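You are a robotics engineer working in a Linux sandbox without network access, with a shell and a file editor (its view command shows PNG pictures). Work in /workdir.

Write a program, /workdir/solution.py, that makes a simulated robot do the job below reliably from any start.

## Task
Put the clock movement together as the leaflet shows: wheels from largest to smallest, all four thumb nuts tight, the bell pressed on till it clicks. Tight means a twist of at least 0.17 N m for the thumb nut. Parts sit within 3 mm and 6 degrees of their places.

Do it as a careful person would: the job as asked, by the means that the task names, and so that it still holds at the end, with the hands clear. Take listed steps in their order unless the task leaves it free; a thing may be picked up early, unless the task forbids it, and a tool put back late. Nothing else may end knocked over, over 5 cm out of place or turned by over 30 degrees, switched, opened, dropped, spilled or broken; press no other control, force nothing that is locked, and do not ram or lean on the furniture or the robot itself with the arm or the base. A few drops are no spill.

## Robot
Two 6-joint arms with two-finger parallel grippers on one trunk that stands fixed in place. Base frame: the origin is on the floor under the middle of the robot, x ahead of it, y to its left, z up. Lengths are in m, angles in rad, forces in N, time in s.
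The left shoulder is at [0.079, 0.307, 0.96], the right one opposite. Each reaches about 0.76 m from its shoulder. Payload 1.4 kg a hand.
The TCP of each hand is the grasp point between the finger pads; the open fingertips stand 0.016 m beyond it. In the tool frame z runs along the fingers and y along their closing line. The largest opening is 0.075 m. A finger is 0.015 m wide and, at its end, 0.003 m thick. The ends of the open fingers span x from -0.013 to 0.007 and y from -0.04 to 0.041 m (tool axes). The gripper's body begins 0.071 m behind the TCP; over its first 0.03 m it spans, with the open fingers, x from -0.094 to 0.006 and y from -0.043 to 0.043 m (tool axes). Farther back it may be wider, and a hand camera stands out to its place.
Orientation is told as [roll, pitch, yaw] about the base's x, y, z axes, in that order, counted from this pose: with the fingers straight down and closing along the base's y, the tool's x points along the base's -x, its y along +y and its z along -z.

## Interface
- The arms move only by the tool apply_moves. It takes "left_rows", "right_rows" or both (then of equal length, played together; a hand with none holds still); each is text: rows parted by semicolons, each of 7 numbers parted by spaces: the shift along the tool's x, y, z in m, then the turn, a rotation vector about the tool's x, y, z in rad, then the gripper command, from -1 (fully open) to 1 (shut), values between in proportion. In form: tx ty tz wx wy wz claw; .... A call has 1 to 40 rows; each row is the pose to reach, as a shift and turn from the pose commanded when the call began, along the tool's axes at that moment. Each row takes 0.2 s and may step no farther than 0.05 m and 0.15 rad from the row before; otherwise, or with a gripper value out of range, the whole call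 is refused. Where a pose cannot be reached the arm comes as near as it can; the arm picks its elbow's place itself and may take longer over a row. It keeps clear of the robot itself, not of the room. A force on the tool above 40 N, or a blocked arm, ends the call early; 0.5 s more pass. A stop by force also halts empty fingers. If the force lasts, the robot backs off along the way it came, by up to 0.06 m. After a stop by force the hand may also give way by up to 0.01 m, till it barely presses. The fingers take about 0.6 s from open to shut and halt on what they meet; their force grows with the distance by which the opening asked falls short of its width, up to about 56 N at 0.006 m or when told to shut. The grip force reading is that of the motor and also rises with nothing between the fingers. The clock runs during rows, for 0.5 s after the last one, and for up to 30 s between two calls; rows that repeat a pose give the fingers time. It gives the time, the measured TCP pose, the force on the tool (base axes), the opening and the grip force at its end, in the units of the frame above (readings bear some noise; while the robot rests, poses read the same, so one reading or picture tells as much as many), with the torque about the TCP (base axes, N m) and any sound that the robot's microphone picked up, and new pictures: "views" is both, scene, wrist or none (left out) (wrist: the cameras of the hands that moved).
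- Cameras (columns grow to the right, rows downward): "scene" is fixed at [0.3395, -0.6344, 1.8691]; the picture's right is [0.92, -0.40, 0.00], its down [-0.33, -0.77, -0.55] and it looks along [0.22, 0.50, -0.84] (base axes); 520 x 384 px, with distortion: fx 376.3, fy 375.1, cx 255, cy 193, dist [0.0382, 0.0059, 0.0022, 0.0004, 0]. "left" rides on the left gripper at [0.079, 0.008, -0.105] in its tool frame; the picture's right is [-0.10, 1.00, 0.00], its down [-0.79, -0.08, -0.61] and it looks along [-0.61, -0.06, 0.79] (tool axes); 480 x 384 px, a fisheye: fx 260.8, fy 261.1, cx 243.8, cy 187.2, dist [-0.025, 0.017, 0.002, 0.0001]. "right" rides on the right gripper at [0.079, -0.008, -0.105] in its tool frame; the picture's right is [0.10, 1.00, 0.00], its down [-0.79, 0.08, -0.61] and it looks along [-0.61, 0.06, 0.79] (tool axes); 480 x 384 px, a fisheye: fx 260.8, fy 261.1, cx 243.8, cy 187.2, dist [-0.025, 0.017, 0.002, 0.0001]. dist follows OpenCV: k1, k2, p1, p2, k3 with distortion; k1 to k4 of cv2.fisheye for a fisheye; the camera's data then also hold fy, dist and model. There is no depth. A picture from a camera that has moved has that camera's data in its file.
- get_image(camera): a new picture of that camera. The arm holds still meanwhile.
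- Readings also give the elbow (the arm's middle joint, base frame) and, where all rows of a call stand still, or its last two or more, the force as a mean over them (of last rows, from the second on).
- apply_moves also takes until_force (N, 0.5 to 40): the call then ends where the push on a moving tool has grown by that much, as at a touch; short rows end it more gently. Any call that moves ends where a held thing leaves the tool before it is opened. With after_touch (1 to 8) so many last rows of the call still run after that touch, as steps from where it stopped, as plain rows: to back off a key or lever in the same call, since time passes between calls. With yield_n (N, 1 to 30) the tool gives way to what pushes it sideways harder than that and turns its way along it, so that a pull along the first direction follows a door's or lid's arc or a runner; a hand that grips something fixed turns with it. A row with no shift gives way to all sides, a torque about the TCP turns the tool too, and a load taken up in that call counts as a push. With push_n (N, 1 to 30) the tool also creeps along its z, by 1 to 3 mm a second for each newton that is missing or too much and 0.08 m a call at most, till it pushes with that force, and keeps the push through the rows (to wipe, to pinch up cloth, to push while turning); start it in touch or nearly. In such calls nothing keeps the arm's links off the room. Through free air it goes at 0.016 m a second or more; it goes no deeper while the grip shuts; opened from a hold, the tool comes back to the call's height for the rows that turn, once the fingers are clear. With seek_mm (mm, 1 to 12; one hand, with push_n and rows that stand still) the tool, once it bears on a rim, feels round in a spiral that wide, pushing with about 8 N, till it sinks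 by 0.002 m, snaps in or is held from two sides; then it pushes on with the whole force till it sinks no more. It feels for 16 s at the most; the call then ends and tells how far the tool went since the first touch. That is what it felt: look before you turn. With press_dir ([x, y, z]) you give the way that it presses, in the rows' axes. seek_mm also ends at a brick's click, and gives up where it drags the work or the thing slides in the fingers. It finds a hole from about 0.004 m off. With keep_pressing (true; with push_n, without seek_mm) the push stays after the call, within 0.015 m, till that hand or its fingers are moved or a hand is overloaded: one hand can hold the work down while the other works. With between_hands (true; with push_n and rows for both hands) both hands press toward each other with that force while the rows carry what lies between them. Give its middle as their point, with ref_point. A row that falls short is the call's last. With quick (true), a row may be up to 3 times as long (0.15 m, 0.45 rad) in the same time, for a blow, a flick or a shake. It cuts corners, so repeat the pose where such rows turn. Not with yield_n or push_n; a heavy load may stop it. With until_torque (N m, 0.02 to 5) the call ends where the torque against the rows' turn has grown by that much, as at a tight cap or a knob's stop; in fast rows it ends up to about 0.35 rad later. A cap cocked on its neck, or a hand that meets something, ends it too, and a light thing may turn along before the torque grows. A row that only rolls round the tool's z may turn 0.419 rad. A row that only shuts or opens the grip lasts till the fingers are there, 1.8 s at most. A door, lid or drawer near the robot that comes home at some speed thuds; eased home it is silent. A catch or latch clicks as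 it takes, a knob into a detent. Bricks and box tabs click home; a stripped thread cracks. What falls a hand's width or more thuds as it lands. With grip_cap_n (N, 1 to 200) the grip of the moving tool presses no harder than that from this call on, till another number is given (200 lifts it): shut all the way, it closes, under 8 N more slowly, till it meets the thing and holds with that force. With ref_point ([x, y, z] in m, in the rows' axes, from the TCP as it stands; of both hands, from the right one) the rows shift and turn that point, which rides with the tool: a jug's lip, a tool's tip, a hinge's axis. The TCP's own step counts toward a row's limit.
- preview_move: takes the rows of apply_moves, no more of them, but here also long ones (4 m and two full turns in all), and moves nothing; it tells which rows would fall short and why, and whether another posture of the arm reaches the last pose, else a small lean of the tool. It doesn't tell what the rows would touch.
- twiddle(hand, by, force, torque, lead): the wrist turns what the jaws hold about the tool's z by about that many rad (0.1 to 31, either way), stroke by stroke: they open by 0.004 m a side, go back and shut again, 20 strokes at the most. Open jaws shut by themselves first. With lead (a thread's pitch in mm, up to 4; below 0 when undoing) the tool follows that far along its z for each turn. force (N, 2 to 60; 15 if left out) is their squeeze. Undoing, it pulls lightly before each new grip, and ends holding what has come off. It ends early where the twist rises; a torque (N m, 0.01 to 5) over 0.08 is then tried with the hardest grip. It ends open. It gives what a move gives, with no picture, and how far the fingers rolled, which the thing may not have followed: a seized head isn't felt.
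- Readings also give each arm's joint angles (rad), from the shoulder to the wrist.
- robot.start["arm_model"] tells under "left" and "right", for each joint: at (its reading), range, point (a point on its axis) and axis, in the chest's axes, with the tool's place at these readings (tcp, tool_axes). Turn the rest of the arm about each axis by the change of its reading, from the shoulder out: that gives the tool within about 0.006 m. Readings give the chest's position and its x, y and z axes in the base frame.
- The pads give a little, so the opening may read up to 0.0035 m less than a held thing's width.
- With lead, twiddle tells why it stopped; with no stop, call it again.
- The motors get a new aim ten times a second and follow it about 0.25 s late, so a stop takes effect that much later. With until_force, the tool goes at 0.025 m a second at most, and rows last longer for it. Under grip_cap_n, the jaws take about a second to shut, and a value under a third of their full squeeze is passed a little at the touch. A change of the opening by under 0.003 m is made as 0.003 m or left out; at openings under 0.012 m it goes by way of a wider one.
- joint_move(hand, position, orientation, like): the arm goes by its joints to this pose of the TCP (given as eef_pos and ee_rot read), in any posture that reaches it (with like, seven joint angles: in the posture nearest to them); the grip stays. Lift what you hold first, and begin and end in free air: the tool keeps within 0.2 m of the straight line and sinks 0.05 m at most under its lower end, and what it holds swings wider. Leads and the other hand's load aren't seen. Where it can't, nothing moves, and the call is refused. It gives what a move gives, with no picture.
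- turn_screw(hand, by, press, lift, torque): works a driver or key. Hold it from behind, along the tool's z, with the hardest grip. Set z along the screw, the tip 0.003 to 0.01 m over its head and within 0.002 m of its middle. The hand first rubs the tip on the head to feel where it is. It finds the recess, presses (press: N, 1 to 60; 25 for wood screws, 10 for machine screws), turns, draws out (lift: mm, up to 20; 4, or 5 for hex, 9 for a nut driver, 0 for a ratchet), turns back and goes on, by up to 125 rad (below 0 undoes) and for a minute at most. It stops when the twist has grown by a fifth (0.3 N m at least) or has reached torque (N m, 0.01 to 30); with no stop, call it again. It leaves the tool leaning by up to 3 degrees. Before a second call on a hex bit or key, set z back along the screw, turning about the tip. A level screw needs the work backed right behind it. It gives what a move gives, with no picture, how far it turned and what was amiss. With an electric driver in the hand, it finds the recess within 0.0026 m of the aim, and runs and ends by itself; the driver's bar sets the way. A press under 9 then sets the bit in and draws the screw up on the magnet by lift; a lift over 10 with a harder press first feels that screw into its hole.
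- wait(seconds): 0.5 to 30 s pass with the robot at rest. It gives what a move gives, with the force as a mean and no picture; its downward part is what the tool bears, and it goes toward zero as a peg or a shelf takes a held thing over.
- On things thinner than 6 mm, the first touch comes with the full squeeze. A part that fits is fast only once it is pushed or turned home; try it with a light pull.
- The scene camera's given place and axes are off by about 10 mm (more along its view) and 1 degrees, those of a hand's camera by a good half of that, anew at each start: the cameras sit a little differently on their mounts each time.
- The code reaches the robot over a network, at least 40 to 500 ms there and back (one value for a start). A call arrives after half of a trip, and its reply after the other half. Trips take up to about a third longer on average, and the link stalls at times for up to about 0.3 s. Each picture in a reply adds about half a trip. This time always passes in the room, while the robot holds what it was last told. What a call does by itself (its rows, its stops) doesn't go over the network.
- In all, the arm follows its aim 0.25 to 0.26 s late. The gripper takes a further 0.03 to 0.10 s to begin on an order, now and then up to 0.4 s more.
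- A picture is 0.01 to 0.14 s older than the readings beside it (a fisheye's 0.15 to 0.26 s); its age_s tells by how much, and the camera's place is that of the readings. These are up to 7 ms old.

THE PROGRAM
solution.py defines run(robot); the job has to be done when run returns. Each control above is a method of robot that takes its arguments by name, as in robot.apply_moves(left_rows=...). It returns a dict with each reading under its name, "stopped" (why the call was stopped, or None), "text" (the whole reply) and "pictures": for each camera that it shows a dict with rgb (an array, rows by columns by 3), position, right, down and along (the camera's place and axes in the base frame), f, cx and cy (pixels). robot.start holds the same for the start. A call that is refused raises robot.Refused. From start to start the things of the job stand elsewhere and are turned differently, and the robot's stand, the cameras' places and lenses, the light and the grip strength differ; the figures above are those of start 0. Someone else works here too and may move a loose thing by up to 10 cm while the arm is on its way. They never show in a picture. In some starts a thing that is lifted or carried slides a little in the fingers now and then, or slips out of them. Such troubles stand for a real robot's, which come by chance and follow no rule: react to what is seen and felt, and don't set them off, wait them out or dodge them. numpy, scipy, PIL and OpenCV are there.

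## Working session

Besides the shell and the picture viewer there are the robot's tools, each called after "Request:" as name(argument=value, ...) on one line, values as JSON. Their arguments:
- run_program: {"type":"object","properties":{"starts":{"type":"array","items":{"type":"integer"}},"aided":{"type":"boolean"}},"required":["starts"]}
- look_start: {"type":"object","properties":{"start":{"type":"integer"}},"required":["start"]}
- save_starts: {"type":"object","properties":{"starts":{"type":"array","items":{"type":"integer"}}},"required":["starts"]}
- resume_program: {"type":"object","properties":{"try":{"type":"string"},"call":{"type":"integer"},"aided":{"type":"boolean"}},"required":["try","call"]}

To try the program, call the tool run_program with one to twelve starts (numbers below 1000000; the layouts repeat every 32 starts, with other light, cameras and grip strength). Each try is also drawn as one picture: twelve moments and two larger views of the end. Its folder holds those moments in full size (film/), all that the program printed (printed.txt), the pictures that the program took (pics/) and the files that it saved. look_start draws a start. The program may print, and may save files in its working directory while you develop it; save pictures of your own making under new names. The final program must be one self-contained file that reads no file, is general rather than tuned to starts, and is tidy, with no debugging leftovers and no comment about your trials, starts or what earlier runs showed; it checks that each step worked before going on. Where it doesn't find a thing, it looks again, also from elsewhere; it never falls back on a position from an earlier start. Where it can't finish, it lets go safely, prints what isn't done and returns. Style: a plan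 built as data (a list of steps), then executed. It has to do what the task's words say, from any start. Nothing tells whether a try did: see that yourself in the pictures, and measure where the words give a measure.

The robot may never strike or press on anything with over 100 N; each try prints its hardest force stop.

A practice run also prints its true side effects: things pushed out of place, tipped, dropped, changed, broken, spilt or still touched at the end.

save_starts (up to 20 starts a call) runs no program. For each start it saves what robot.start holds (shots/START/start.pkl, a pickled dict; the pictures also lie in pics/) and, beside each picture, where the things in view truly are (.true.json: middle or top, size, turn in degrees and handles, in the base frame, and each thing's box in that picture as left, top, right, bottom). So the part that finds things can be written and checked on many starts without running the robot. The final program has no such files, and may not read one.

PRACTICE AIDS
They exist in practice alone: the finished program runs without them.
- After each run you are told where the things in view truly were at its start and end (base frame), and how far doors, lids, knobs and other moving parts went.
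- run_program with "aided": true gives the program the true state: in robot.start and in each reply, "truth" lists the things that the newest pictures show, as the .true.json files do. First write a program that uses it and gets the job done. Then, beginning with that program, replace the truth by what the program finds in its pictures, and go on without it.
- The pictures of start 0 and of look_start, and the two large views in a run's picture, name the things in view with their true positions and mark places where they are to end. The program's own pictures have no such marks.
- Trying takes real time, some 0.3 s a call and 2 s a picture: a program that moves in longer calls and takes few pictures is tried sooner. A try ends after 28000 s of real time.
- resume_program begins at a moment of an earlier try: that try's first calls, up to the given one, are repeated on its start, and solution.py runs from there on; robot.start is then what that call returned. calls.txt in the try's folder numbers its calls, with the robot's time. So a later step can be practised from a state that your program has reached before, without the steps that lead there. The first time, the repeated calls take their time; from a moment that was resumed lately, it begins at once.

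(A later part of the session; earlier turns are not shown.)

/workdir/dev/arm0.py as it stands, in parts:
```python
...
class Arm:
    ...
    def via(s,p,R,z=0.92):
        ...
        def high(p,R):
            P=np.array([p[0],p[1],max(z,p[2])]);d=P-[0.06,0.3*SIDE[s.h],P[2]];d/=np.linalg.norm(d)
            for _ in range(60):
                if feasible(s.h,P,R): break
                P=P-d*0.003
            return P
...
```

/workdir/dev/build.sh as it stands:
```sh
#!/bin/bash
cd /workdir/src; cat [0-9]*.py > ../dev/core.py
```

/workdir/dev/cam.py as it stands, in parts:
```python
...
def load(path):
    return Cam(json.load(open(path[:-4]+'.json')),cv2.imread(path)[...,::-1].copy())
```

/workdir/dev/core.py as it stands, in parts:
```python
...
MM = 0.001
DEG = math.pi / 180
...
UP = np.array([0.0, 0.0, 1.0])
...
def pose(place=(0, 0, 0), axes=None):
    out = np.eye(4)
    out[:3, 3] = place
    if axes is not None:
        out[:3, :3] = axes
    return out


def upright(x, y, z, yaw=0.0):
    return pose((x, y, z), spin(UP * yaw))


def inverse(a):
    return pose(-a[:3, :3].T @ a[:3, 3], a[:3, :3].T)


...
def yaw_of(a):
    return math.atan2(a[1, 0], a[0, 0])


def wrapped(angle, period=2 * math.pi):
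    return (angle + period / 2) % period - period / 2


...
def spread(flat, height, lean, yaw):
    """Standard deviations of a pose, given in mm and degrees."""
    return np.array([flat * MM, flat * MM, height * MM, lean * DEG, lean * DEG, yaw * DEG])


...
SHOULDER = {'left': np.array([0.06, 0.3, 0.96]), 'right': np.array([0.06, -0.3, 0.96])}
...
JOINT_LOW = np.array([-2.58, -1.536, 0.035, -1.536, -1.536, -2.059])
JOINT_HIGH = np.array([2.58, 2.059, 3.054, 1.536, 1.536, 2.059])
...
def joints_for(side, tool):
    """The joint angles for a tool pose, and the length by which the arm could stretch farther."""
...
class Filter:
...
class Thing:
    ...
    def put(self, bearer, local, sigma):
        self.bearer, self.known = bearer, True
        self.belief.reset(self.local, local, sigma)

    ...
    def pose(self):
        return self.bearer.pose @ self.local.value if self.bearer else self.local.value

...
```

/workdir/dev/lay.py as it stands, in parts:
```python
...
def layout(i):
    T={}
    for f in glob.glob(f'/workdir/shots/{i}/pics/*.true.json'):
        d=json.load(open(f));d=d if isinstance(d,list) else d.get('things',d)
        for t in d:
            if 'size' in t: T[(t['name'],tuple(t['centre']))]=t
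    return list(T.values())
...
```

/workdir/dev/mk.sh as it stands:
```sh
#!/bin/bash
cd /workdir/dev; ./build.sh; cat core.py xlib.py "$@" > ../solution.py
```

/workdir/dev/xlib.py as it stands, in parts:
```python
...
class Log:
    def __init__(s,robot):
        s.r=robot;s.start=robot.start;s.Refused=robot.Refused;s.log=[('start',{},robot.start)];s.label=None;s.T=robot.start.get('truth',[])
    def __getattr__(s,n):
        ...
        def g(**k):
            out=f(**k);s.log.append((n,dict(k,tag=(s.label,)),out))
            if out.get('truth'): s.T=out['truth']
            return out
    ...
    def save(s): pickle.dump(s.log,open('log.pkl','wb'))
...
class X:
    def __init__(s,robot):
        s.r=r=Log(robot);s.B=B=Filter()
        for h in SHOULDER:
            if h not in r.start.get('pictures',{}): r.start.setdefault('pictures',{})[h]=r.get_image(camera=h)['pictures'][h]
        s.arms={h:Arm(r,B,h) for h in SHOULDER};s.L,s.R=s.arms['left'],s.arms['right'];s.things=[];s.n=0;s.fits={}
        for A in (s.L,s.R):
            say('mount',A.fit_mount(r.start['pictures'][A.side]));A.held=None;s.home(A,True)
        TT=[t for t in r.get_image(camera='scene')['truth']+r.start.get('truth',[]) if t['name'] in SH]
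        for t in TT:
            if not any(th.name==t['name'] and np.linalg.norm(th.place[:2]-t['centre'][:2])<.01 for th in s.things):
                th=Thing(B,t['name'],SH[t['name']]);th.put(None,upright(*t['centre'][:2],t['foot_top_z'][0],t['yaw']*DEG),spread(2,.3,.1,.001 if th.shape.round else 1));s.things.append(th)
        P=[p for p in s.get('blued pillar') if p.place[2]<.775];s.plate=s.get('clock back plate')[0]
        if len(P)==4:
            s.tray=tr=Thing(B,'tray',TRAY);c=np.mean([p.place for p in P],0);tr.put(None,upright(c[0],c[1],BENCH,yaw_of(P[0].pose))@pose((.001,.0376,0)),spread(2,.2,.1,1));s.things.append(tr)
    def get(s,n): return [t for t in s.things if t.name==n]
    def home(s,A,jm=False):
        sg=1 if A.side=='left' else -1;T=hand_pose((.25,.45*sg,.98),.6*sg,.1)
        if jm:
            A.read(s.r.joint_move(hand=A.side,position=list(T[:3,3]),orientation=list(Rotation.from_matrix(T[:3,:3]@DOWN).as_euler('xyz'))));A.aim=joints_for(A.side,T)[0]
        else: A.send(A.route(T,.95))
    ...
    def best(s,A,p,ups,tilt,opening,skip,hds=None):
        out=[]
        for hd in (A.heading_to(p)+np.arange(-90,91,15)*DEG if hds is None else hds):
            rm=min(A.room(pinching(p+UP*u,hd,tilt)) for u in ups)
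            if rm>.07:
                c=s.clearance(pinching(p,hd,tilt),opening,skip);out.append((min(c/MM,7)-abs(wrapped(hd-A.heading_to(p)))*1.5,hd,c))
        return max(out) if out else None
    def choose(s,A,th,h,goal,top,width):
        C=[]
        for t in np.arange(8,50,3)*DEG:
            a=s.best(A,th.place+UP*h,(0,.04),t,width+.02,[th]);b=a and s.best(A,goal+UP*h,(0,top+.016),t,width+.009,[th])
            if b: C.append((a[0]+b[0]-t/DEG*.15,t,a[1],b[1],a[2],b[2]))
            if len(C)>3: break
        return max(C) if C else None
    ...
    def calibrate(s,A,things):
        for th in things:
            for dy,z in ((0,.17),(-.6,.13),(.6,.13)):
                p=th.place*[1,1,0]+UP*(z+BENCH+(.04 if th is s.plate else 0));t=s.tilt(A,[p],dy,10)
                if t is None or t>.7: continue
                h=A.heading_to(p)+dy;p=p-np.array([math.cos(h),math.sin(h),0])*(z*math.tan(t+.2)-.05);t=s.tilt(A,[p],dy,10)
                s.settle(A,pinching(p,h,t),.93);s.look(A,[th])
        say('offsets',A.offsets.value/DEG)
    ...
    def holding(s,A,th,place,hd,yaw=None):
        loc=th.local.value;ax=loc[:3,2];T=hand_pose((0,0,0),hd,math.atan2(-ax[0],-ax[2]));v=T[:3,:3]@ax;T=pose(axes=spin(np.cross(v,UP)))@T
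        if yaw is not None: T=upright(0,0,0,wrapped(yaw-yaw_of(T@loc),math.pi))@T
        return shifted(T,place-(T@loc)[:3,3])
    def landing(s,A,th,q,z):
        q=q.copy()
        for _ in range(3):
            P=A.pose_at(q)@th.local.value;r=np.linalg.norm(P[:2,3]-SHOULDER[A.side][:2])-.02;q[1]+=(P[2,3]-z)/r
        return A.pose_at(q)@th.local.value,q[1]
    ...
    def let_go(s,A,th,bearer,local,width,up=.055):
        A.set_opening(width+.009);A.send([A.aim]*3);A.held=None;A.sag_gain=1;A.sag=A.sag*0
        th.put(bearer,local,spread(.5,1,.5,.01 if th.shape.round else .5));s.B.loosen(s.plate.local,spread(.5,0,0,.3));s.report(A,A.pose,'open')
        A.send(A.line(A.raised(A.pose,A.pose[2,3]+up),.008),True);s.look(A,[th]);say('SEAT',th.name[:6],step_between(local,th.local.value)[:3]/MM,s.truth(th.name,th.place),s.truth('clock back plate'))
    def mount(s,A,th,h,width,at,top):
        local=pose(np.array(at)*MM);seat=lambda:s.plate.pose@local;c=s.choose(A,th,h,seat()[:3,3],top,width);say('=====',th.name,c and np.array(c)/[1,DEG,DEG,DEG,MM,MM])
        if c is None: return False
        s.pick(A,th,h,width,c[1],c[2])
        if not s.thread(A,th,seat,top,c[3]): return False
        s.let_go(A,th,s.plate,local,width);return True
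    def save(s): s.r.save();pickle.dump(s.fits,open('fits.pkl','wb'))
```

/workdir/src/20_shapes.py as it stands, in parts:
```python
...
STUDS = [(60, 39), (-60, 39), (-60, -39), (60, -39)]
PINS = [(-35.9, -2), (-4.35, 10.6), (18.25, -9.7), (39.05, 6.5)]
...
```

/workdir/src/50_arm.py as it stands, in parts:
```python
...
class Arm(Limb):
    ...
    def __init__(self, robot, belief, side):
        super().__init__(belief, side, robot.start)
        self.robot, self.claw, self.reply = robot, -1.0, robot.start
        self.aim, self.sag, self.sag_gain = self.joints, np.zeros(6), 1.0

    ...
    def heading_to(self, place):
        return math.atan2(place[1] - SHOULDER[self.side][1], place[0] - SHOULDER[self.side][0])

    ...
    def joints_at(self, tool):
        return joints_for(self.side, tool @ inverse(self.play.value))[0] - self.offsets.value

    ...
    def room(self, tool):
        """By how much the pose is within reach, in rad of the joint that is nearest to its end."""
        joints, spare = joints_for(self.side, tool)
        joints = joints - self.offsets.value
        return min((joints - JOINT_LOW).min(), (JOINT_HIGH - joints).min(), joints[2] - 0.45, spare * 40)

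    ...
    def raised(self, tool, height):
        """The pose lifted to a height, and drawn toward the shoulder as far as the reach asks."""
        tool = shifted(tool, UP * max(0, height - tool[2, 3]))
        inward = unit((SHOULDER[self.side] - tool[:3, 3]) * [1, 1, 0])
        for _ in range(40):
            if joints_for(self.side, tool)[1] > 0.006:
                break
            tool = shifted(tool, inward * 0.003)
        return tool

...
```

View /workdir/start0/pics/000_scene.png

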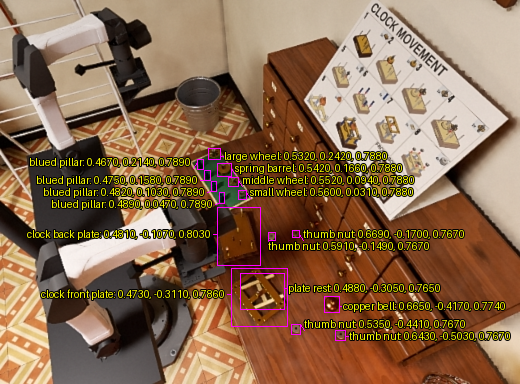

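```bash
cd /workdir/dev; python lay.py; cat > /tmp/a.py <<'E'
import sys;sys.path.insert(0,'/workdir/dev')
from lay import *
for i in range(32):
    T=layout(i);g=lambda n:[t for t in T if t['name']==n]
    d=lambda t,s:np.hypot(*(np.array(t['centre'][:2])-SHOULDER[s][:2]))
    b=g('clock back plate')[0];f=g('clock front plate')[0];be=g('copper bell')
    W=[t for t in T if t['name'] in('spring barrel','large wheel','middle wheel','small wheel','blued pillar')]
    print(i,'plate %.2f %.2f yaw %4d L %.2f R %.2f'%(*b['centre'][:2],b['yaw'],d(b,'left'),d(b,'right')),'| tray L %.2f-%.2f R %.2f-%.2f'%(min(d(t,'left') for t in W),max(d(t,'left') for t in W),min(d(t,'right') for t in W),max(d(t,'right') for t in W)),'| front R %.2f L %.2f'%(d(f,'right'),d(f,'left')),'bell',['%.2f'%d(t,'right') for t in be],'nuts',' '.join('%.2f'%min(d(t,'right'),d(t,'left')) for t in g('thumb nut')))
E
python /tmp/a.py; tail -3 ../runs/011_start24/calls.txt ../runs/011_start23/calls.txt ../runs/011_start12/calls.txt
```

```text
0 plate 0.48 -0.11 yaw  -97 L 0.59 R 0.46 | tray L 0.42-0.57 R 0.55-0.72 | front R 0.41 L 0.74 bell ['0.62'] nuts 0.62 0.50 0.62 0.55
1 plate 0.38 0.03 yaw  -91 L 0.42 R 0.45 | tray L 0.33-0.42 R 0.61-0.80 | front R 0.35 L 0.56 bell ['0.52'] nuts 0.44 0.42 0.28 0.42
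2 plate 0.60 -0.28 yaw   72 L 0.80 R 0.54 | tray L 0.39-0.53 R 0.51-0.70 | front R 0.35 L 0.70 bell ['0.42'] nuts 0.53 0.59 0.46 0.35
3 plate 0.52 0.10 yaw  -92 L 0.50 R 0.61 | tray L 0.43-0.53 R 0.71-0.90 | front R 0.64 L 0.71 bell ['0.47'] nuts 0.57 0.45 0.50 0.36
4 plate 0.51 -0.12 yaw   76 L 0.62 R 0.49 | tray L 0.38-0.52 R 0.51-0.69 | front R 0.32 L 0.70 bell ['0.40'] nuts 0.45 0.31 0.35 0.49
5 plate 0.53 -0.09 yaw  -87 L 0.61 R 0.52 | tray L 0.38-0.54 R 0.57-0.73 | front R 0.32 L 0.56 bell ['0.40'] nuts 0.31 0.49 0.34 0.35
6 plate 0.37 0.02 yaw  -97 L 0.42 R 0.44 | tray L 0.33-0.48 R 0.62-0.78 | front R 0.43 L 0.79 bell ['0.44'] nuts 0.55 0.28 0.51 0.37
7 plate 0.54 -0.12 yaw  -16 L 0.64 R 0.51 | tray L 0.40-0.57 R 0.53-0.68 | front R 0.37 L 0.72 bell ['0.44'] nuts 0.47 0.43 0.56 0.54
8 plate 0.47 0.03 yaw -149 L 0.49 R 0.52 | tray L 0.42-0.51 R 0.64-0.83 | front R 0.40 L 0.60 bell ['0.53'] nuts 0.60 0.40 0.49 0.55
9 plate 0.59 0.08 yaw   21 L 0.58 R 0.66 | tray L 0.39-0.49 R 0.69-0.86 | front R 0.43 L 0.59 bell ['0.42'] nuts 0.55 0.60 0.64 0.67
10 plate 0.57 0.01 yaw -171 L 0.59 R 0.60 | tray L 0.44-0.52 R 0.63-0.82 | front R 0.61 L 0.76 bell ['0.51'] nuts 0.66 0.53 0.45 0.46
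11 plate 0.49 -0.04 yaw   -2 L 0.55 R 0.50 | tray L 0.37-0.46 R 0.53-0.74 | front R 0.39 L 0.63 bell ['0.38'] nuts 0.31 0.51 0.53 0.29
12 plate 0.41 0.09 yaw   90 L 0.40 R 0.52 | tray L 0.27-0.42 R 0.62-0.83 | front R 0.44 L 0.61 bell ['0.29'] nuts 0.37 0.54 0.25 0.37
13 plate 0.42 -0.02 yaw  -94 L 0.48 R 0.46 | tray L 0.44-0.52 R 0.61-0.81 | front R 0.54 L 0.71 bell ['0.41'] nuts 0.50 0.37 0.36 0.57
14 plate 0.48 -0.07 yaw  -90 L 0.56 R 0.47 | tray L 0.46-0.55 R 0.60-0.79 | front R 0.42 L 0.71 bell ['0.46'] nuts 0.39 0.40 0.55 0.59
15 plate 0.49 0.07 yaw  148 L 0.49 R 0.56 | tray L 0.37-0.45 R 0.67-0.86 | front R 0.54 L 0.83 bell ['0.43'] nuts 0.42 0.34 0.36 0.59
16 plate 0.48 -0.12 yaw   18 L 0.59 R 0.46 | tray L 0.37-0.51 R 0.50-0.69 | front R 0.39 L 0.73 bell ['0.48'] nuts 0.56 0.49 0.54 0.42
17 plate 0.50 -0.08 yaw -179 L 0.59 R 0.49 | tray L 0.42-0.53 R 0.57-0.77 | front R 0.35 L 0.69 bell ['0.53'] nuts 0.50 0.38 0.51 0.59
18 plate 0.53 0.03 yaw -133 L 0.54 R 0.57 | tray L 0.33-0.41 R 0.61-0.81 | front R 0.38 L 0.60 bell ['0.43'] nuts 0.55 0.35 0.49 0.42
19 plate 0.42 -0.10 yaw  -85 L 0.54 R 0.41 | tray L 0.42-0.52 R 0.53-0.72 | front R 0.48 L 0.76 bell ['0.52'] nuts 0.29 0.40 0.29 0.32
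20 plate 0.64 -0.00 yaw -167 L 0.66 R 0.65 | tray L 0.42-0.51 R 0.61-0.80 | front R 0.46 L 0.67 bell ['0.65'] nuts 0.49 0.43 0.61 0.59
21 plate 0.46 0.09 yaw   -2 L 0.45 R 0.56 | tray L 0.43-0.54 R 0.71-0.88 | front R 0.54 L 0.65 bell ['0.32'] nuts 0.50 0.33 0.39 0.41
22 plate 0.47 0.07 yaw  -85 L 0.47 R 0.56 | tray L 0.39-0.48 R 0.67-0.87 | front R 0.65 L 0.63 bell ['0.46'] nuts 0.48 0.55 0.53 0.40
23 plate 0.39 -0.01 yaw  -98 L 0.45 R 0.44 | tray L 0.31-0.43 R 0.56-0.75 | front R 0.46 L 0.72 bell ['0.54'] nuts 0.38 0.27 0.31 0.47
24 plate 0.45 -0.01 yaw  134 L 0.50 R 0.48 | tray L 0.27-0.37 R 0.54-0.74 | front R 0.34 L 0.60 bell ['0.36'] nuts 0.49 0.47 0.43 0.35
25 plate 0.43 0.11 yaw    7 L 0.42 R 0.56 | tray L 0.27-0.36 R 0.61-0.81 | front R 0.35 L 0.54 bell ['0.43'] nuts 0.54 0.50 0.45 0.53
26 plate 0.36 -0.07 yaw  -92 L 0.48 R 0.38 | tray L 0.37-0.52 R 0.55-0.72 | front R 0.51 L 0.66 bell ['0.45'] nuts 0.51 0.33 0.46 0.37
27 plate 0.61 -0.06 yaw  -93 L 0.66 R 0.60 | tray L 0.39-0.55 R 0.48-0.66 | front R 0.37 L 0.71 bell ['0.54'] nuts 0.48 0.44 0.51 0.53
28 plate 0.62 0.01 yaw  173 L 0.63 R 0.64 | tray L 0.43-0.52 R 0.63-0.83 | front R 0.46 L 0.63 bell ['0.58'] nuts 0.37 0.36 0.61 0.51
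29 plate 0.61 0.11 yaw  -87 L 0.59 R 0.69 | tray L 0.35-0.47 R 0.52-0.71 | front R 0.40 L 0.59 bell ['0.50'] nuts 0.34 0.44 0.38 0.33
30 plate 0.61 0.04 yaw   73 L 0.61 R 0.64 | tray L 0.32-0.41 R 0.57-0.76 | front R 0.42 L 0.64 bell ['0.42'] nuts 0.57 0.39 0.57 0.48
31 plate 0.43 -0.06 yaw   13 L 0.51 R 0.44 | tray L 0.33-0.43 R 0.52-0.72 | front R 0.34 L 0.63 bell ['0.47'] nuts 0.29 0.55 0.37 0.51tail: option used in invalid context -- 3
```

View /workdir/tmp/m.png

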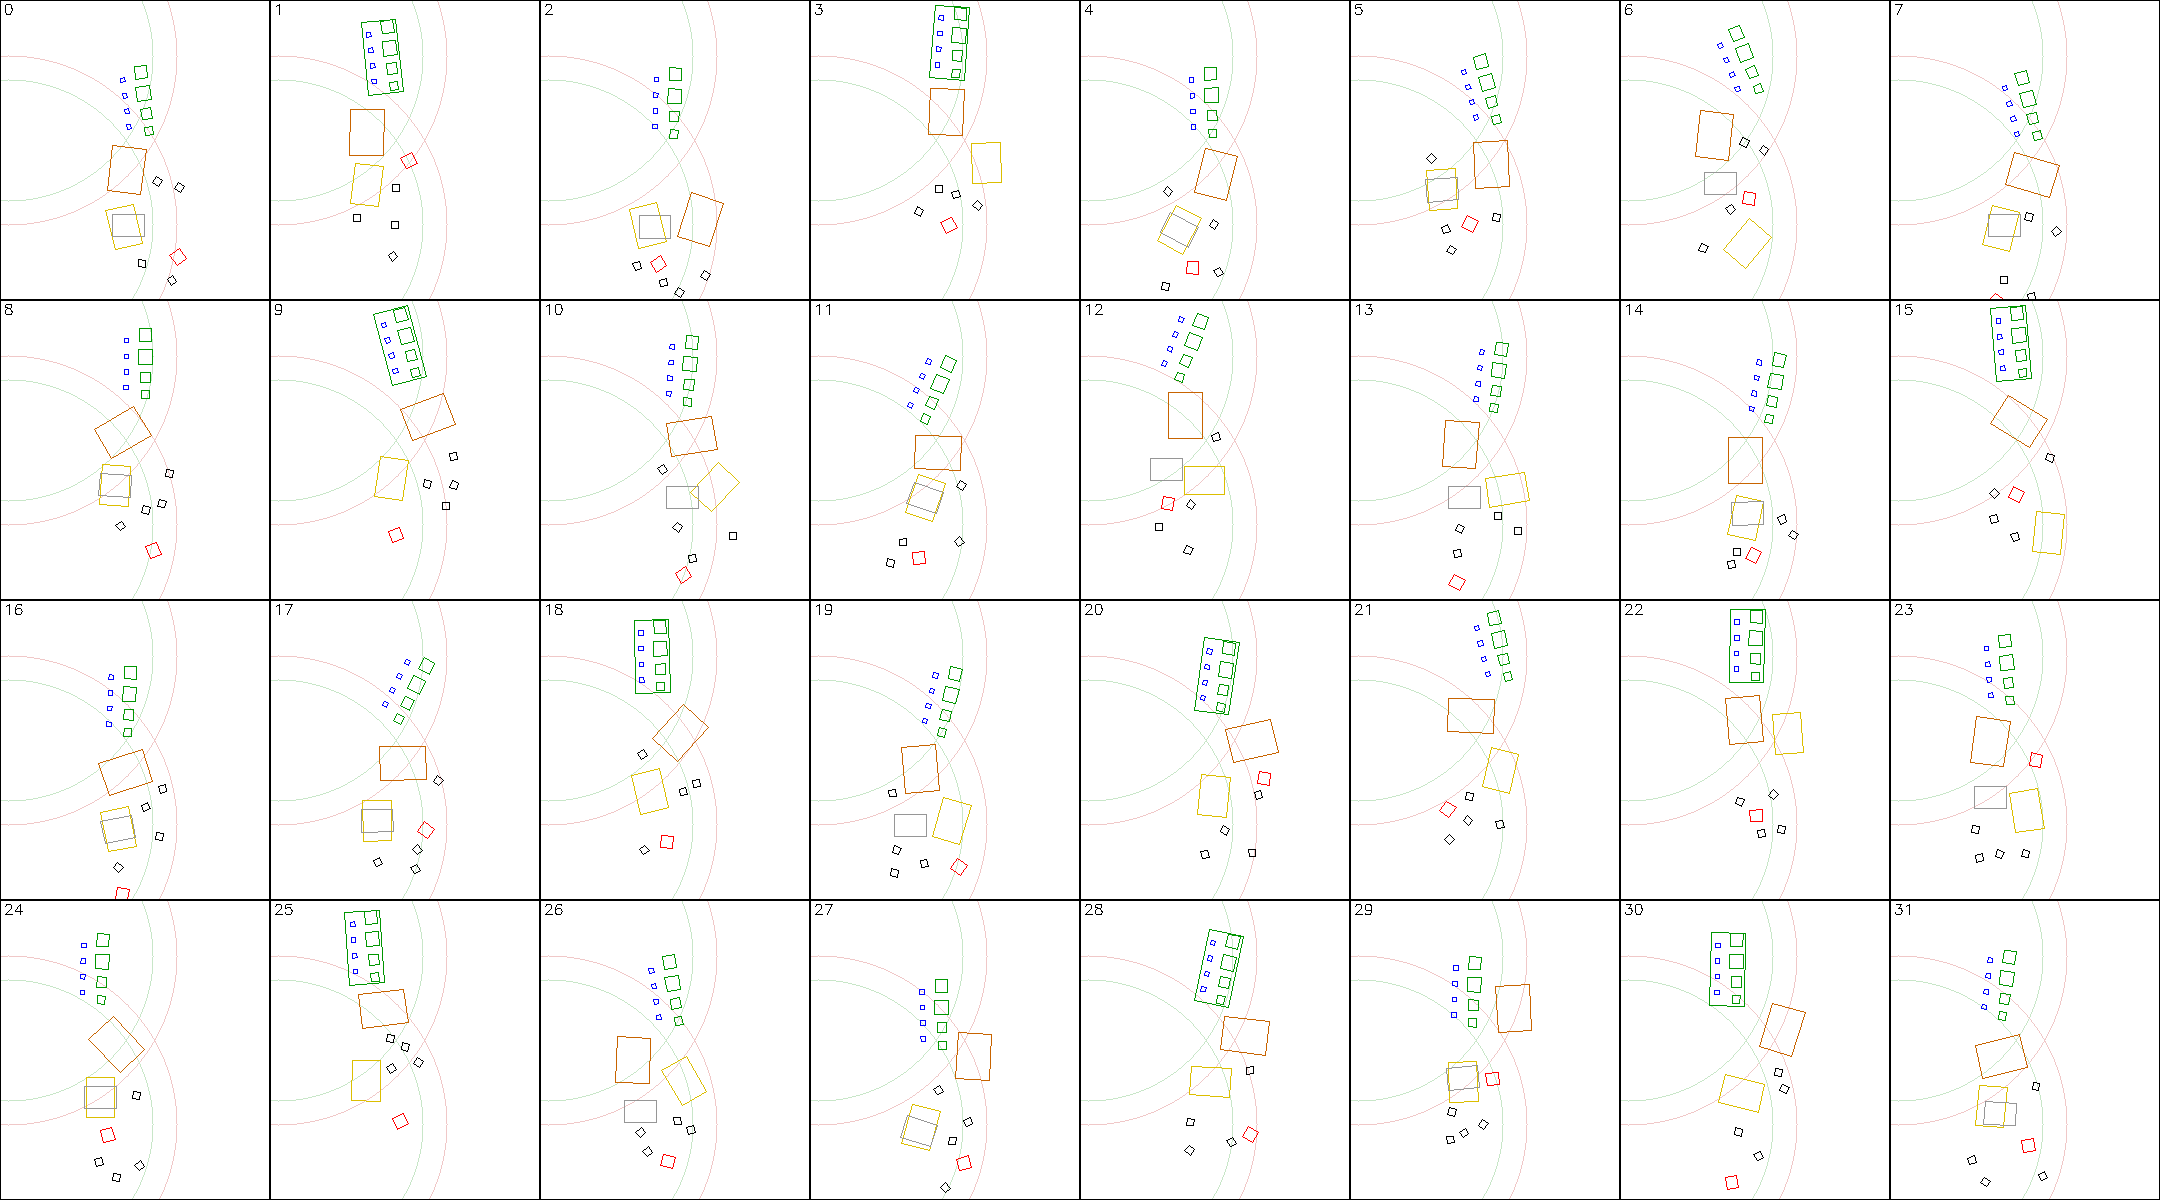

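```bash
cd /workdir; for s in 24 23 12; do tail -n 2 runs/011_start$s/calls.txt | cut -c1-150; done; python - <<'E'
import pickle
L=pickle.load(open('runs/011_start24/log.pkl','rb'))
for n,k,o in L[::-1]:
    if o.get('truth'):
        for t in o['truth']: print(t)
        break
print(L[-1][2]['text'])
E
ls tmp | head -50
```

```text
197 472.5 s apply_moves
198 477.9 s apply_moves
201 413.8 s apply_moves
202 419.8 s apply_moves
283 660.5 s apply_moves
284 665.2 s apply_moves
{'name': 'clock back plate', 'centre': [0.446, -0.015, 0.803], 'size': [0.164, 0.12, 0.087], 'yaw': 134.0, 'tilt': 0, 'foot_top_z': [0.76, 0.847]}
{'name': 'spring barrel', 'centre': [0.473, -0.039, 0.811], 'size': [0.052, 0.049, 0.04], 'yaw': -118.0, 'tilt': 0, 'foot_top_z': [0.791, 0.831]}
{'name': 'large wheel', 'centre': [0.442, -0.026, 0.811], 'size': [0.045, 0.043, 0.04], 'yaw': -140.0, 'tilt': 0, 'foot_top_z': [0.791, 0.831]}
{'name': 'middle wheel', 'centre': [0.44, 0.004, 0.811], 'size': [0.037, 0.035, 0.04], 'yaw': -153.0, 'tilt': 0, 'foot_top_z': [0.791, 0.831]}
{'name': 'small wheel', 'centre': [0.414, 0.008, 0.811], 'size': [0.029, 0.028, 0.04], 'yaw': -75.0, 'tilt': 0, 'foot_top_z': [0.791, 0.831]}
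{'name': 'blued pillar', 'centre': [0.376, -0.001, 0.812], 'size': [0.016, 0.016, 0.042], 'yaw': -145.0, 'tilt': 0, 'foot_top_z': [0.791, 0.833]}
{'name': 'blued pillar', 'centre': [0.46, -0.086, 0.812], 'size': [0.016, 0.016, 0.042], 'yaw': -132.0, 'tilt': 0, 'foot_top_z': [0.791, 0.833]}
{'name': 'blued pillar', 'centre': [0.517, -0.03, 0.812], 'size': [0.016, 0.016, 0.042], 'yaw': -111.0, 'tilt': 0, 'foot_top_z': [0.791, 0.833]}
{'name': 'blued pillar', 'centre': [0.433, 0.055, 0.812], 'size': [0.016, 0.016, 0.042], 'yaw': -100.0, 'tilt': 0, 'foot_top_z': [0.791, 0.833]}
{'name': 'clock front plate', 'centre': [0.388, -0.205, 0.786], 'size': [0.144, 0.102, 0.033], 'yaw': -90.0, 'tilt': 0, 'foot_top_z': [0.77, 0.803]}
{'name': 'thumb nut', 'centre': [0.528, -0.449, 0.767], 'size': [0.025, 0.025, 0.014], 'yaw': 40.0, 'tilt': 0, 'foot_top_z': [0.76, 0.774]}
{'name': 'thumb nut', 'centre': [0.516, -0.197, 0.767], 'size': [0.025, 0.025, 0.014], 'yaw': 82.0, 'tilt': 0, 'foot_top_z': [0.76, 0.774]}
{'name': 'thumb nut', 'centre': [0.445, -0.492, 0.767], 'size': [0.025, 0.025, 0.014], 'yaw': -10.0, 'tilt': 0, 'foot_top_z': [0.76, 0.774]}
{'name': 'thumb nut', 'centre': [0.382, -0.436, 0.767], 'size': [0.025, 0.025, 0.014], 'yaw': 102.0, 'tilt': 0, 'foot_top_z': [0.76, 0.774]}
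{'name': 'copper bell', 'centre': [0.414, -0.339, 0.774], 'size': [0.044, 0.042, 0.028], 'yaw': 106.0, 'tilt': 0, 'foot_top_z': [0.76, 0.788]}
{'name': 'green baize board', 'centre': [0.361, 0.252, 0.772], 'size': [0.26, 0.124, 0.024], 'yaw': -92.0, 'tilt': 0, 'foot_top_z': [0.76, 0.784]}
time: 477.9
left_eef_pos: [0.2608, 0.4527, 0.98]
left_ee_rot: [0.032, -0.183, 0.613]
left_contact_force: [1.6, 0.1, 1.1]
left_ft_torque: [-0.03, 0.0, -0.04]
left_opening: 0.0246
left_grasp_force: 0.1
left_joint angles: [-0.628, -0.077, 0.0, 1.885, 1.152, 1.6, -0.016]
left_elbow: [0.0601, 0.3, 1.2228]
right_eef_pos: [0.2502, -0.4499, 0.9799]
right_ee_rot: [-0.002, -0.096, -0.596]
right_contact_force: [0.7, 0.1, -0.2]
right_ft_torque: [0.01, -0.02, 0.0]
right_opening: 0.075
right_grasp_force: 0.0
right_joint angles: [-0.66, -0.035, 0.0, 1.848, 1.234, 1.567, -0.063]
right_elbow: [0.068, -0.3072, 1.2241]
left joints allow a turn about the tool's z of: [2.094, -2.094]
chest position: [0.0001, -0.0001, 0.96]
chest axes: [[1.0, 0.0, 0.0], [0.0, 1.0, 0.0], [0.0, 0.0, 1.0]]
a.png
b.png
ba.pkl
ba2.pkl
c.png
m.png
m1.png
t1.pkl
t2.pkl
t3.pkl
t8.pkl
tab.py
```

View /workdir/runs/011_start24/film.png

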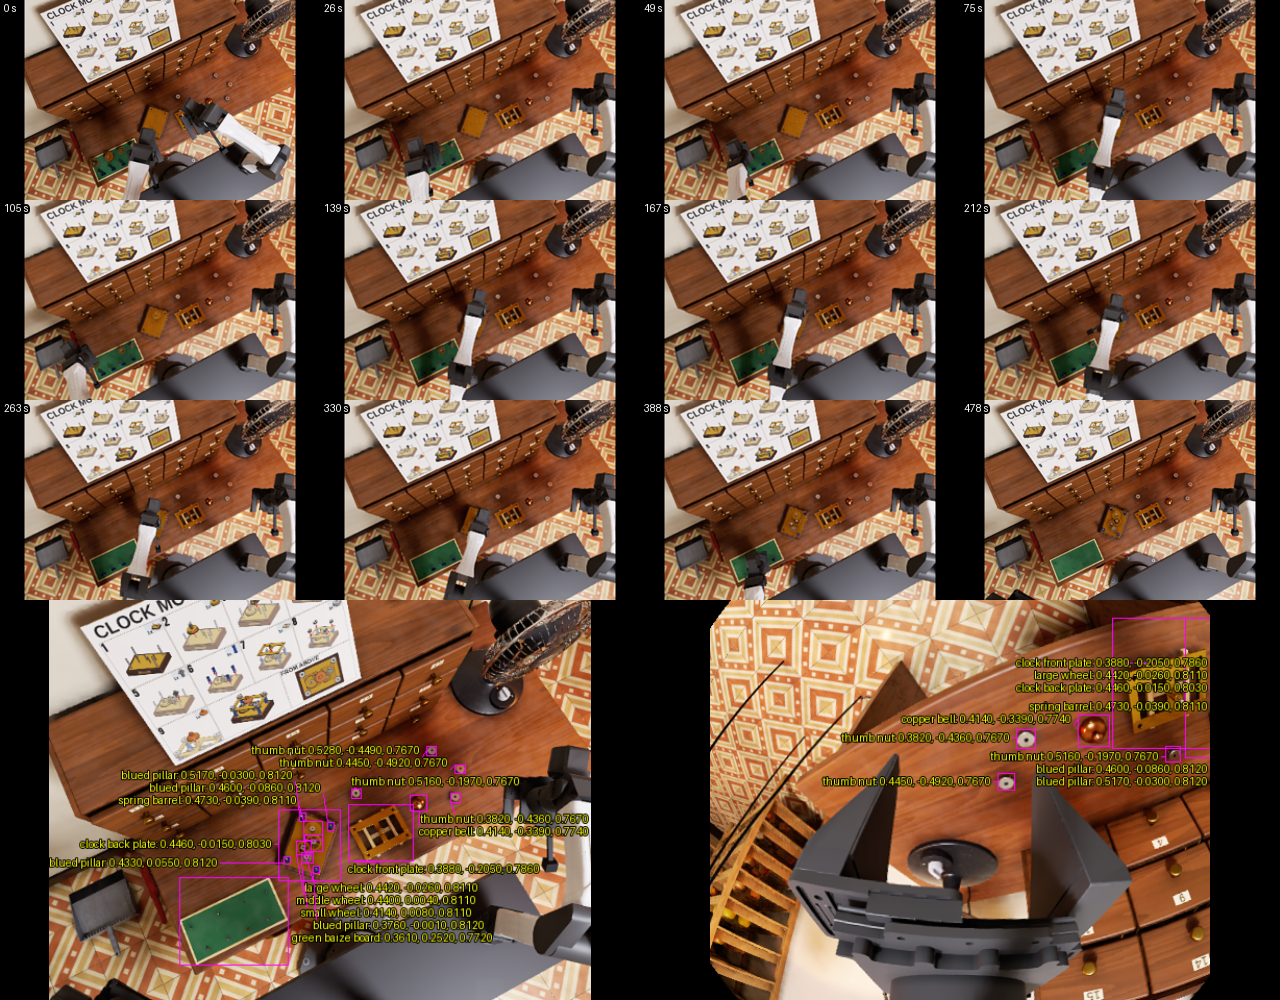

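```bash
cd /workdir; python - <<'E'
import re
s=open('src/50_arm.py').read()
s=s.replace("""        joints, spare = joints_for(self.side, tool)
        joints = joints - self.offsets.value
        return min((joints - JOINT_LOW).min(), (JOINT_HIGH - joints).min(), joints[2] - 0.45, spare * 40)""","""        joints, spare = joints_for(self.side, tool)
        read = joints - self.offsets.value
        return min((read - JOINT_LOW).min(), (JOINT_HIGH - read).min(), read[2] - 0.58, spare * 30)""")
s=s.replace("""        for _ in range(40):
            if joints_for(self.side, tool)[1] > 0.006:
                break""","""        for _ in range(60):
            if self.joints_at(tool)[2] > 0.66:
                break""")
open('src/50_arm.py','w').write(s)
s=open('dev/xlib.py').read()
s=s.replace("""        if len(P)==4:""","""        for th in s.things:
            loc=inverse(s.plate.pose)@th.pose
            if th is not s.plate and loc[2,3]>.025:
                at=min(STUDS+PINS+[(0,0)],key=lambda a:np.linalg.norm(np.array(a)*MM-loc[:2,3]));th.put(s.plate,upright(at[0]*MM,at[1]*MM,loc[2,3],0 if th.shape.round else round(yaw_of(loc)/math.pi)*math.pi),spread(.5,.5,.3,.01 if th.shape.round else .3))
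        if len(P)==4:""")
s=s.replace("""    def __init__(s,robot):
        s.r=r=Log(robot);s.B=B=Filter()""","""    def __init__(s,robot,home=True):
        s.r=r=Log(robot);s.B=B=Filter()""")
s=s.replace("A.held=None;s.home(A,True)","A.held=None;home and s.home(A,True)")
s=s.replace("""            a=s.best(A,th.place+UP*h,(0,.04),t,width+.02,[th]);b=a and""","""            if yaw is not None:
                for hd in A.heading_to(th.place)+np.arange(-90,91,6)*DEG:
                    h2=A.heading_to(goal)+wrapped(hd+yaw-yaw_of(th.pose)-A.heading_to(goal),math.pi);a=s.best(A,th.place+UP*h,(0,.04),t,width+.02,[th],[hd]);b=a and s.best(A,goal+UP*h,(0,top+.016),t,width+.009,[th],[h2])
                    if b: C.append((a[0]+b[0]-t/DEG*.15,t,a[1],b[1],a[2],b[2]))
                continue
            a=s.best(A,th.place+UP*h,(0,.04),t,width+.02,[th]);b=a and""")
s=s.replace("def choose(s,A,th,h,goal,top,width):","def choose(s,A,th,h,goal,top,width,yaw=None):")
s=s.replace("local=pose(np.array(at)*MM);seat=lambda:s.plate.pose@local;c=s.choose(A,th,h,seat()[:3,3],top,width)","local=pose(np.array(at)*MM);seat=lambda:s.plate.pose@local;c=s.choose(A,th,h,seat()[:3,3],top,width,None if th.shape.round else yaw_of(seat()))")
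s=s.replace("        th.put(bearer,local,spread(.5,1,.5","        if not th.shape.round and abs(wrapped(yaw_of(th.pose)-yaw_of(bearer.pose@local)))>1.6: local=local@upright(0,0,0,math.pi)\n        th.put(bearer,local,spread(.5,1,.5")
open('dev/xlib.py','w').write(s)
E
cat > dev/x4.py <<'E'
def run(robot):
    x=X(robot);A=x.R
    try:
        F=x.get('clock front plate')[0]
        x.calibrate(A,[x.plate,F])
        if not x.mount(A,F,.014,.013,(0,0,73),.0145): return
        x.home(A)
    finally: x.save()
E
dev/mk.sh x4.py
```

```text
(no output)
```

Request:
resume_program(try="011_start24", call=198, aided=true)

```text
start 24: the program ran to its end; ended at 563 s after 30 calls; force stops 0; side effects: none; picture: runs/012_start24/film.png
truly, at the start (base frame, m): clock back plate middle [0.446, -0.015, 0.803], turned 134.0 degrees; spring barrel middle [0.394, 0.279, 0.788], turned -92.0 degrees; large wheel middle [0.396, 0.356, 0.788], turned -92.0 degrees; middle wheel middle [0.392, 0.206, 0.788], turned -92.0 degrees; small wheel middle [0.39, 0.143, 0.788], turned -92.0 degrees; blued pillar middle [0.328, 0.338, 0.789], turned -92.0 degrees; blued pillar middle [0.326, 0.282, 0.789], turned -92.0 degrees; blued pillar middle [0.324, 0.226, 0.789], turned -92.0 degrees; blued pillar middle [0.323, 0.17, 0.789], turned -92.0 degrees; clock front plate middle [0.388, -0.205, 0.786], turned -90.0 degrees; thumb nut middle [0.528, -0.449, 0.767], turned 40.0 degrees; thumb nut middle [0.516, -0.197, 0.767], turned 82.0 degrees; thumb nut middle [0.445, -0.492, 0.767], turned -10.0 degrees; thumb nut middle [0.382, -0.436, 0.767], turned 102.0 degrees; copper bell middle [0.414, -0.339, 0.774], turned 106.0 degrees; plate rest middle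 [0.388, -0.205, 0.765], turned -90.0 degrees
truly, at the end (base frame, m): clock back plate middle [0.446, -0.015, 0.803], turned 134.0 degrees; spring barrel middle [0.473, -0.039, 0.811], turned -118.0 degrees; large wheel middle [0.442, -0.026, 0.811], turned -140.0 degrees; middle wheel middle [0.44, 0.004, 0.811], turned -153.0 degrees; small wheel middle [0.414, 0.008, 0.811], turned -75.0 degrees; blued pillar middle [0.46, -0.086, 0.812], turned -132.0 degrees; blued pillar middle [0.517, -0.03, 0.812], turned -111.0 degrees; blued pillar middle [0.433, 0.056, 0.812], turned -100.0 degrees; clock front plate middle [0.446, -0.014, 0.849], turned -46.0 degrees; thumb nut middle [0.528, -0.449, 0.767], turned 40.0 degrees; thumb nut middle [0.516, -0.197, 0.767], turned 82.0 degrees; thumb nut middle [0.445, -0.492, 0.767], turned -10.0 degrees; thumb nut middle [0.382, -0.436, 0.767], turned 102.0 degrees; copper bell middle [0.414, -0.339, 0.774], turned 106.0 degrees; green baize board middle [0.361, 0.252, 0.772], turned -92.0 degrees; plate rest middle [0.388, -0.205, 0.765], turned -90.0 degrees
truly, parts that move: sewing drawer number seven slides from 0 (shut) to 133 (open) mm: 0 at the start, 0 to 0 on the way, 0 at the end; sewing drawer number eight slides from 0 (shut) to 133 (open) mm: 0 at the start, 0 to 0 on the way, 0 at the end; sewing drawer number three slides from 0 (shut) to 133 (open) mm: 0 at the start, 0 to 0 on the way, 0 at the end
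```

```bash
cd /workdir; cut -c1-250 runs/012_start24/log.txt | grep -v '^  look' | tail -50; tail -n 2 runs/012_start24/calls.txt
```

```text
mount True
mount True
settle 6 err [-0.06 -0.66 -1.46] lag [ 2. -3. -0. -2.  2. -0.] F [1.8, 2.6, 1.2] M [-0.01, 0.03, 0.01] open 0.075 0.2  
settle 7 err [-0.24  0.95  3.7 ] lag [-0.  4.  1. -2.  1. -0.] F [3.4, 2.9, 1.6] M [-0.01, 0.03, 0.03] open 0.075 0.0  
settle 8 err [-1.05 -0.02 -1.  ] lag [-1. -4.  4. -8.  1. -2.] F [-1.5, -2.1, -1.2] M [-0.01, 0.0, -0.01] open 0.075 0.1  
settle 9 err [-0.09 -0.17 -1.3 ] lag [-1. -3. -2. -0. -1.  4.] F [1.8, 0.0, 0.8] M [0.01, 0.01, 0.01] open 0.075 0.1  
settle 10 err [ 0.63  0.49 -0.32] lag [-2. -3.  1.  0. -2. -1.] F [-0.7, 0.0, 0.4] M [-0.01, 0.01, 0.02] open 0.075 0.1  
settle 11 err [-0.16 -0.67 -0.09] lag [ 0. -2. -0. -2. -1.  1.] F [-0.5, -1.0, -0.9] M [0.02, 0.01, 0.0] open 0.075 0.0  
offsets [ 0.06  0.39 -1.3   0.65  0.1  -1.27]
===== clock front plate [12.17  8.   15.96 60.3  21.82  9.59]
settle 12 err [-0.9   0.28 -0.26] lag [-3. -1. -3. -1. -2. -0.] F [0.1, -0.2, -0.2] M [0.0, 0.02, 0.04] open 0.0331 0.1  
settle 13 err [-0.82  0.78 -0.92] lag [-3. -3. -3.  0.  0. -2.] F [-0.2, -0.1, -0.4] M [0.02, 0.01, 0.02] open 0.0331 0.1  
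settle 14 err [-0.12  0.13  0.54] lag [-1. -0. -2. -2.  1.  0.] F [-1.3, -0.1, -0.2] M [0.04, -0.04, -0.02] open 0.0331 0.0  
grip 15 err [-0.1   0.05  0.39] lag [-2.  1. -4.  1.  1. -1.] F [-1.9, -0.5, 0.7] M [-0.02, -0.07, 0.0] open 0.0139 54.5  
in hand [-1.43 -0.06 11.9 ] [-0.14 -0.   -0.99]
  held 0.65 0.66 foot [-0.18  0.05 -0.24] turn 1.1489783999535772
lift 16 err [0. 0. 0.] lag [  0. -26. -14.  10.   0.  -0.] F [-0.3, 0.4, -3.0] M [0.0, -0.01, -0.01] open 0.0139 55.0  
  held 0.53 0.55 foot [ 0.51  0.21 -0.35] turn -0.8551164238500902
in hand [-1.74  0.06 12.29] [-0.15 -0.01 -0.99] est [ 383.91 -207.54  824.72] [([0.383, -0.207, 0.825], -90.0, 2, [0.807, 0.844])]
settle 17 err [-2.36 -1.7  -9.21] lag [ -0. -17. -10.  -0.   5.   1.] F [-0.3, 0.4, -3.8] M [-0.05, 0.0, 0.0] open 0.0139 55.4  
  held 0.53 0.58 foot [-0.01 -0.04  0.08] turn -0.1666579661938625
settle 18 err [-0.85 -1.14 -2.49] lag [  0. -20. -15.   0.   3.   1.] F [-1.3, -1.0, -3.2] M [-0.01, -0.01, 0.0] open 0.0139 55.4  
  held 0.53 0.58 foot [-0.03  0.01  0.19] turn -0.13745027416063382
  miss [0.35 0.24 0.18] height 5.9764445845936764
  nod [ 0.86 -0.49  4.36] dq [ 0.  1.  5. -2.  2.  0.] lag2 21 dF 1.4
  nod [ 0.99 -0.3   4.06] dq [ 1.  1.  6. -3.  2.  1.] lag2 27 dF 1.6
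  nod [ 0.38 -0.67 -0.3 ] dq [ -0.  20. -12.   8.   1.  -1.] lag2 14 dF 0.6
  nod [ 1.28 -0.94 -0.89] dq [ 0. 20. -9.  2.  2. -1.] lag2 20 dF 1.1
  nod [ 0.47 -0.6  -3.33] dq [ -0.  30. -17.  10.   1.  -1.] lag2 16 dF 0.3
  nod [ 0.3   0.13 -6.95] dq [  1.  36. -15.   6.   2.  -0.] lag2 15 dF 0.9
  held 0.47 0.55 foot [ 0.07  0.13 -0.11] turn -0.11043417853734723
TRY clock  0 (0, 0) aimed [ 0.38 -0.19] end [-0.23  0.04 -6.89] IN dF 0.9 [(1, [0.839, 0.875])]
lower 26 err [1.38 0.88 0.47] lag [ -1. -19.  17. -26.   0.   3.] F [2.4, 1.4, 0.9] M [0.06, 0.17, 0.01] open 0.0139 55.1  
  held 0.54 0.58 foot [0.03 0.14 0.36] turn 1.077056356030746
DOWN clock  [ 1.13 -0.28  0.76] [([0.446, -0.014, 0.851], -46.0, 1, [0.833, 0.868])]
open 28 err [0. 0. 0.] lag [ -1. -20.  19. -28.   0.   2.] F [0.5, -0.1, 0.2] M [-0.02, 0.01, 0.0] open 0.0221 0.2  
SEAT clock  [-0.24  0.18 -0.76] [([0.446, -0.014, 0.849], -46.0, 0, [0.833, 0.866])] [([0.446, -0.015, 0.803], 134.0, 0, [0.76, 0.847])]
227 557.0 s apply_moves
228 562.4 s apply_moves
```

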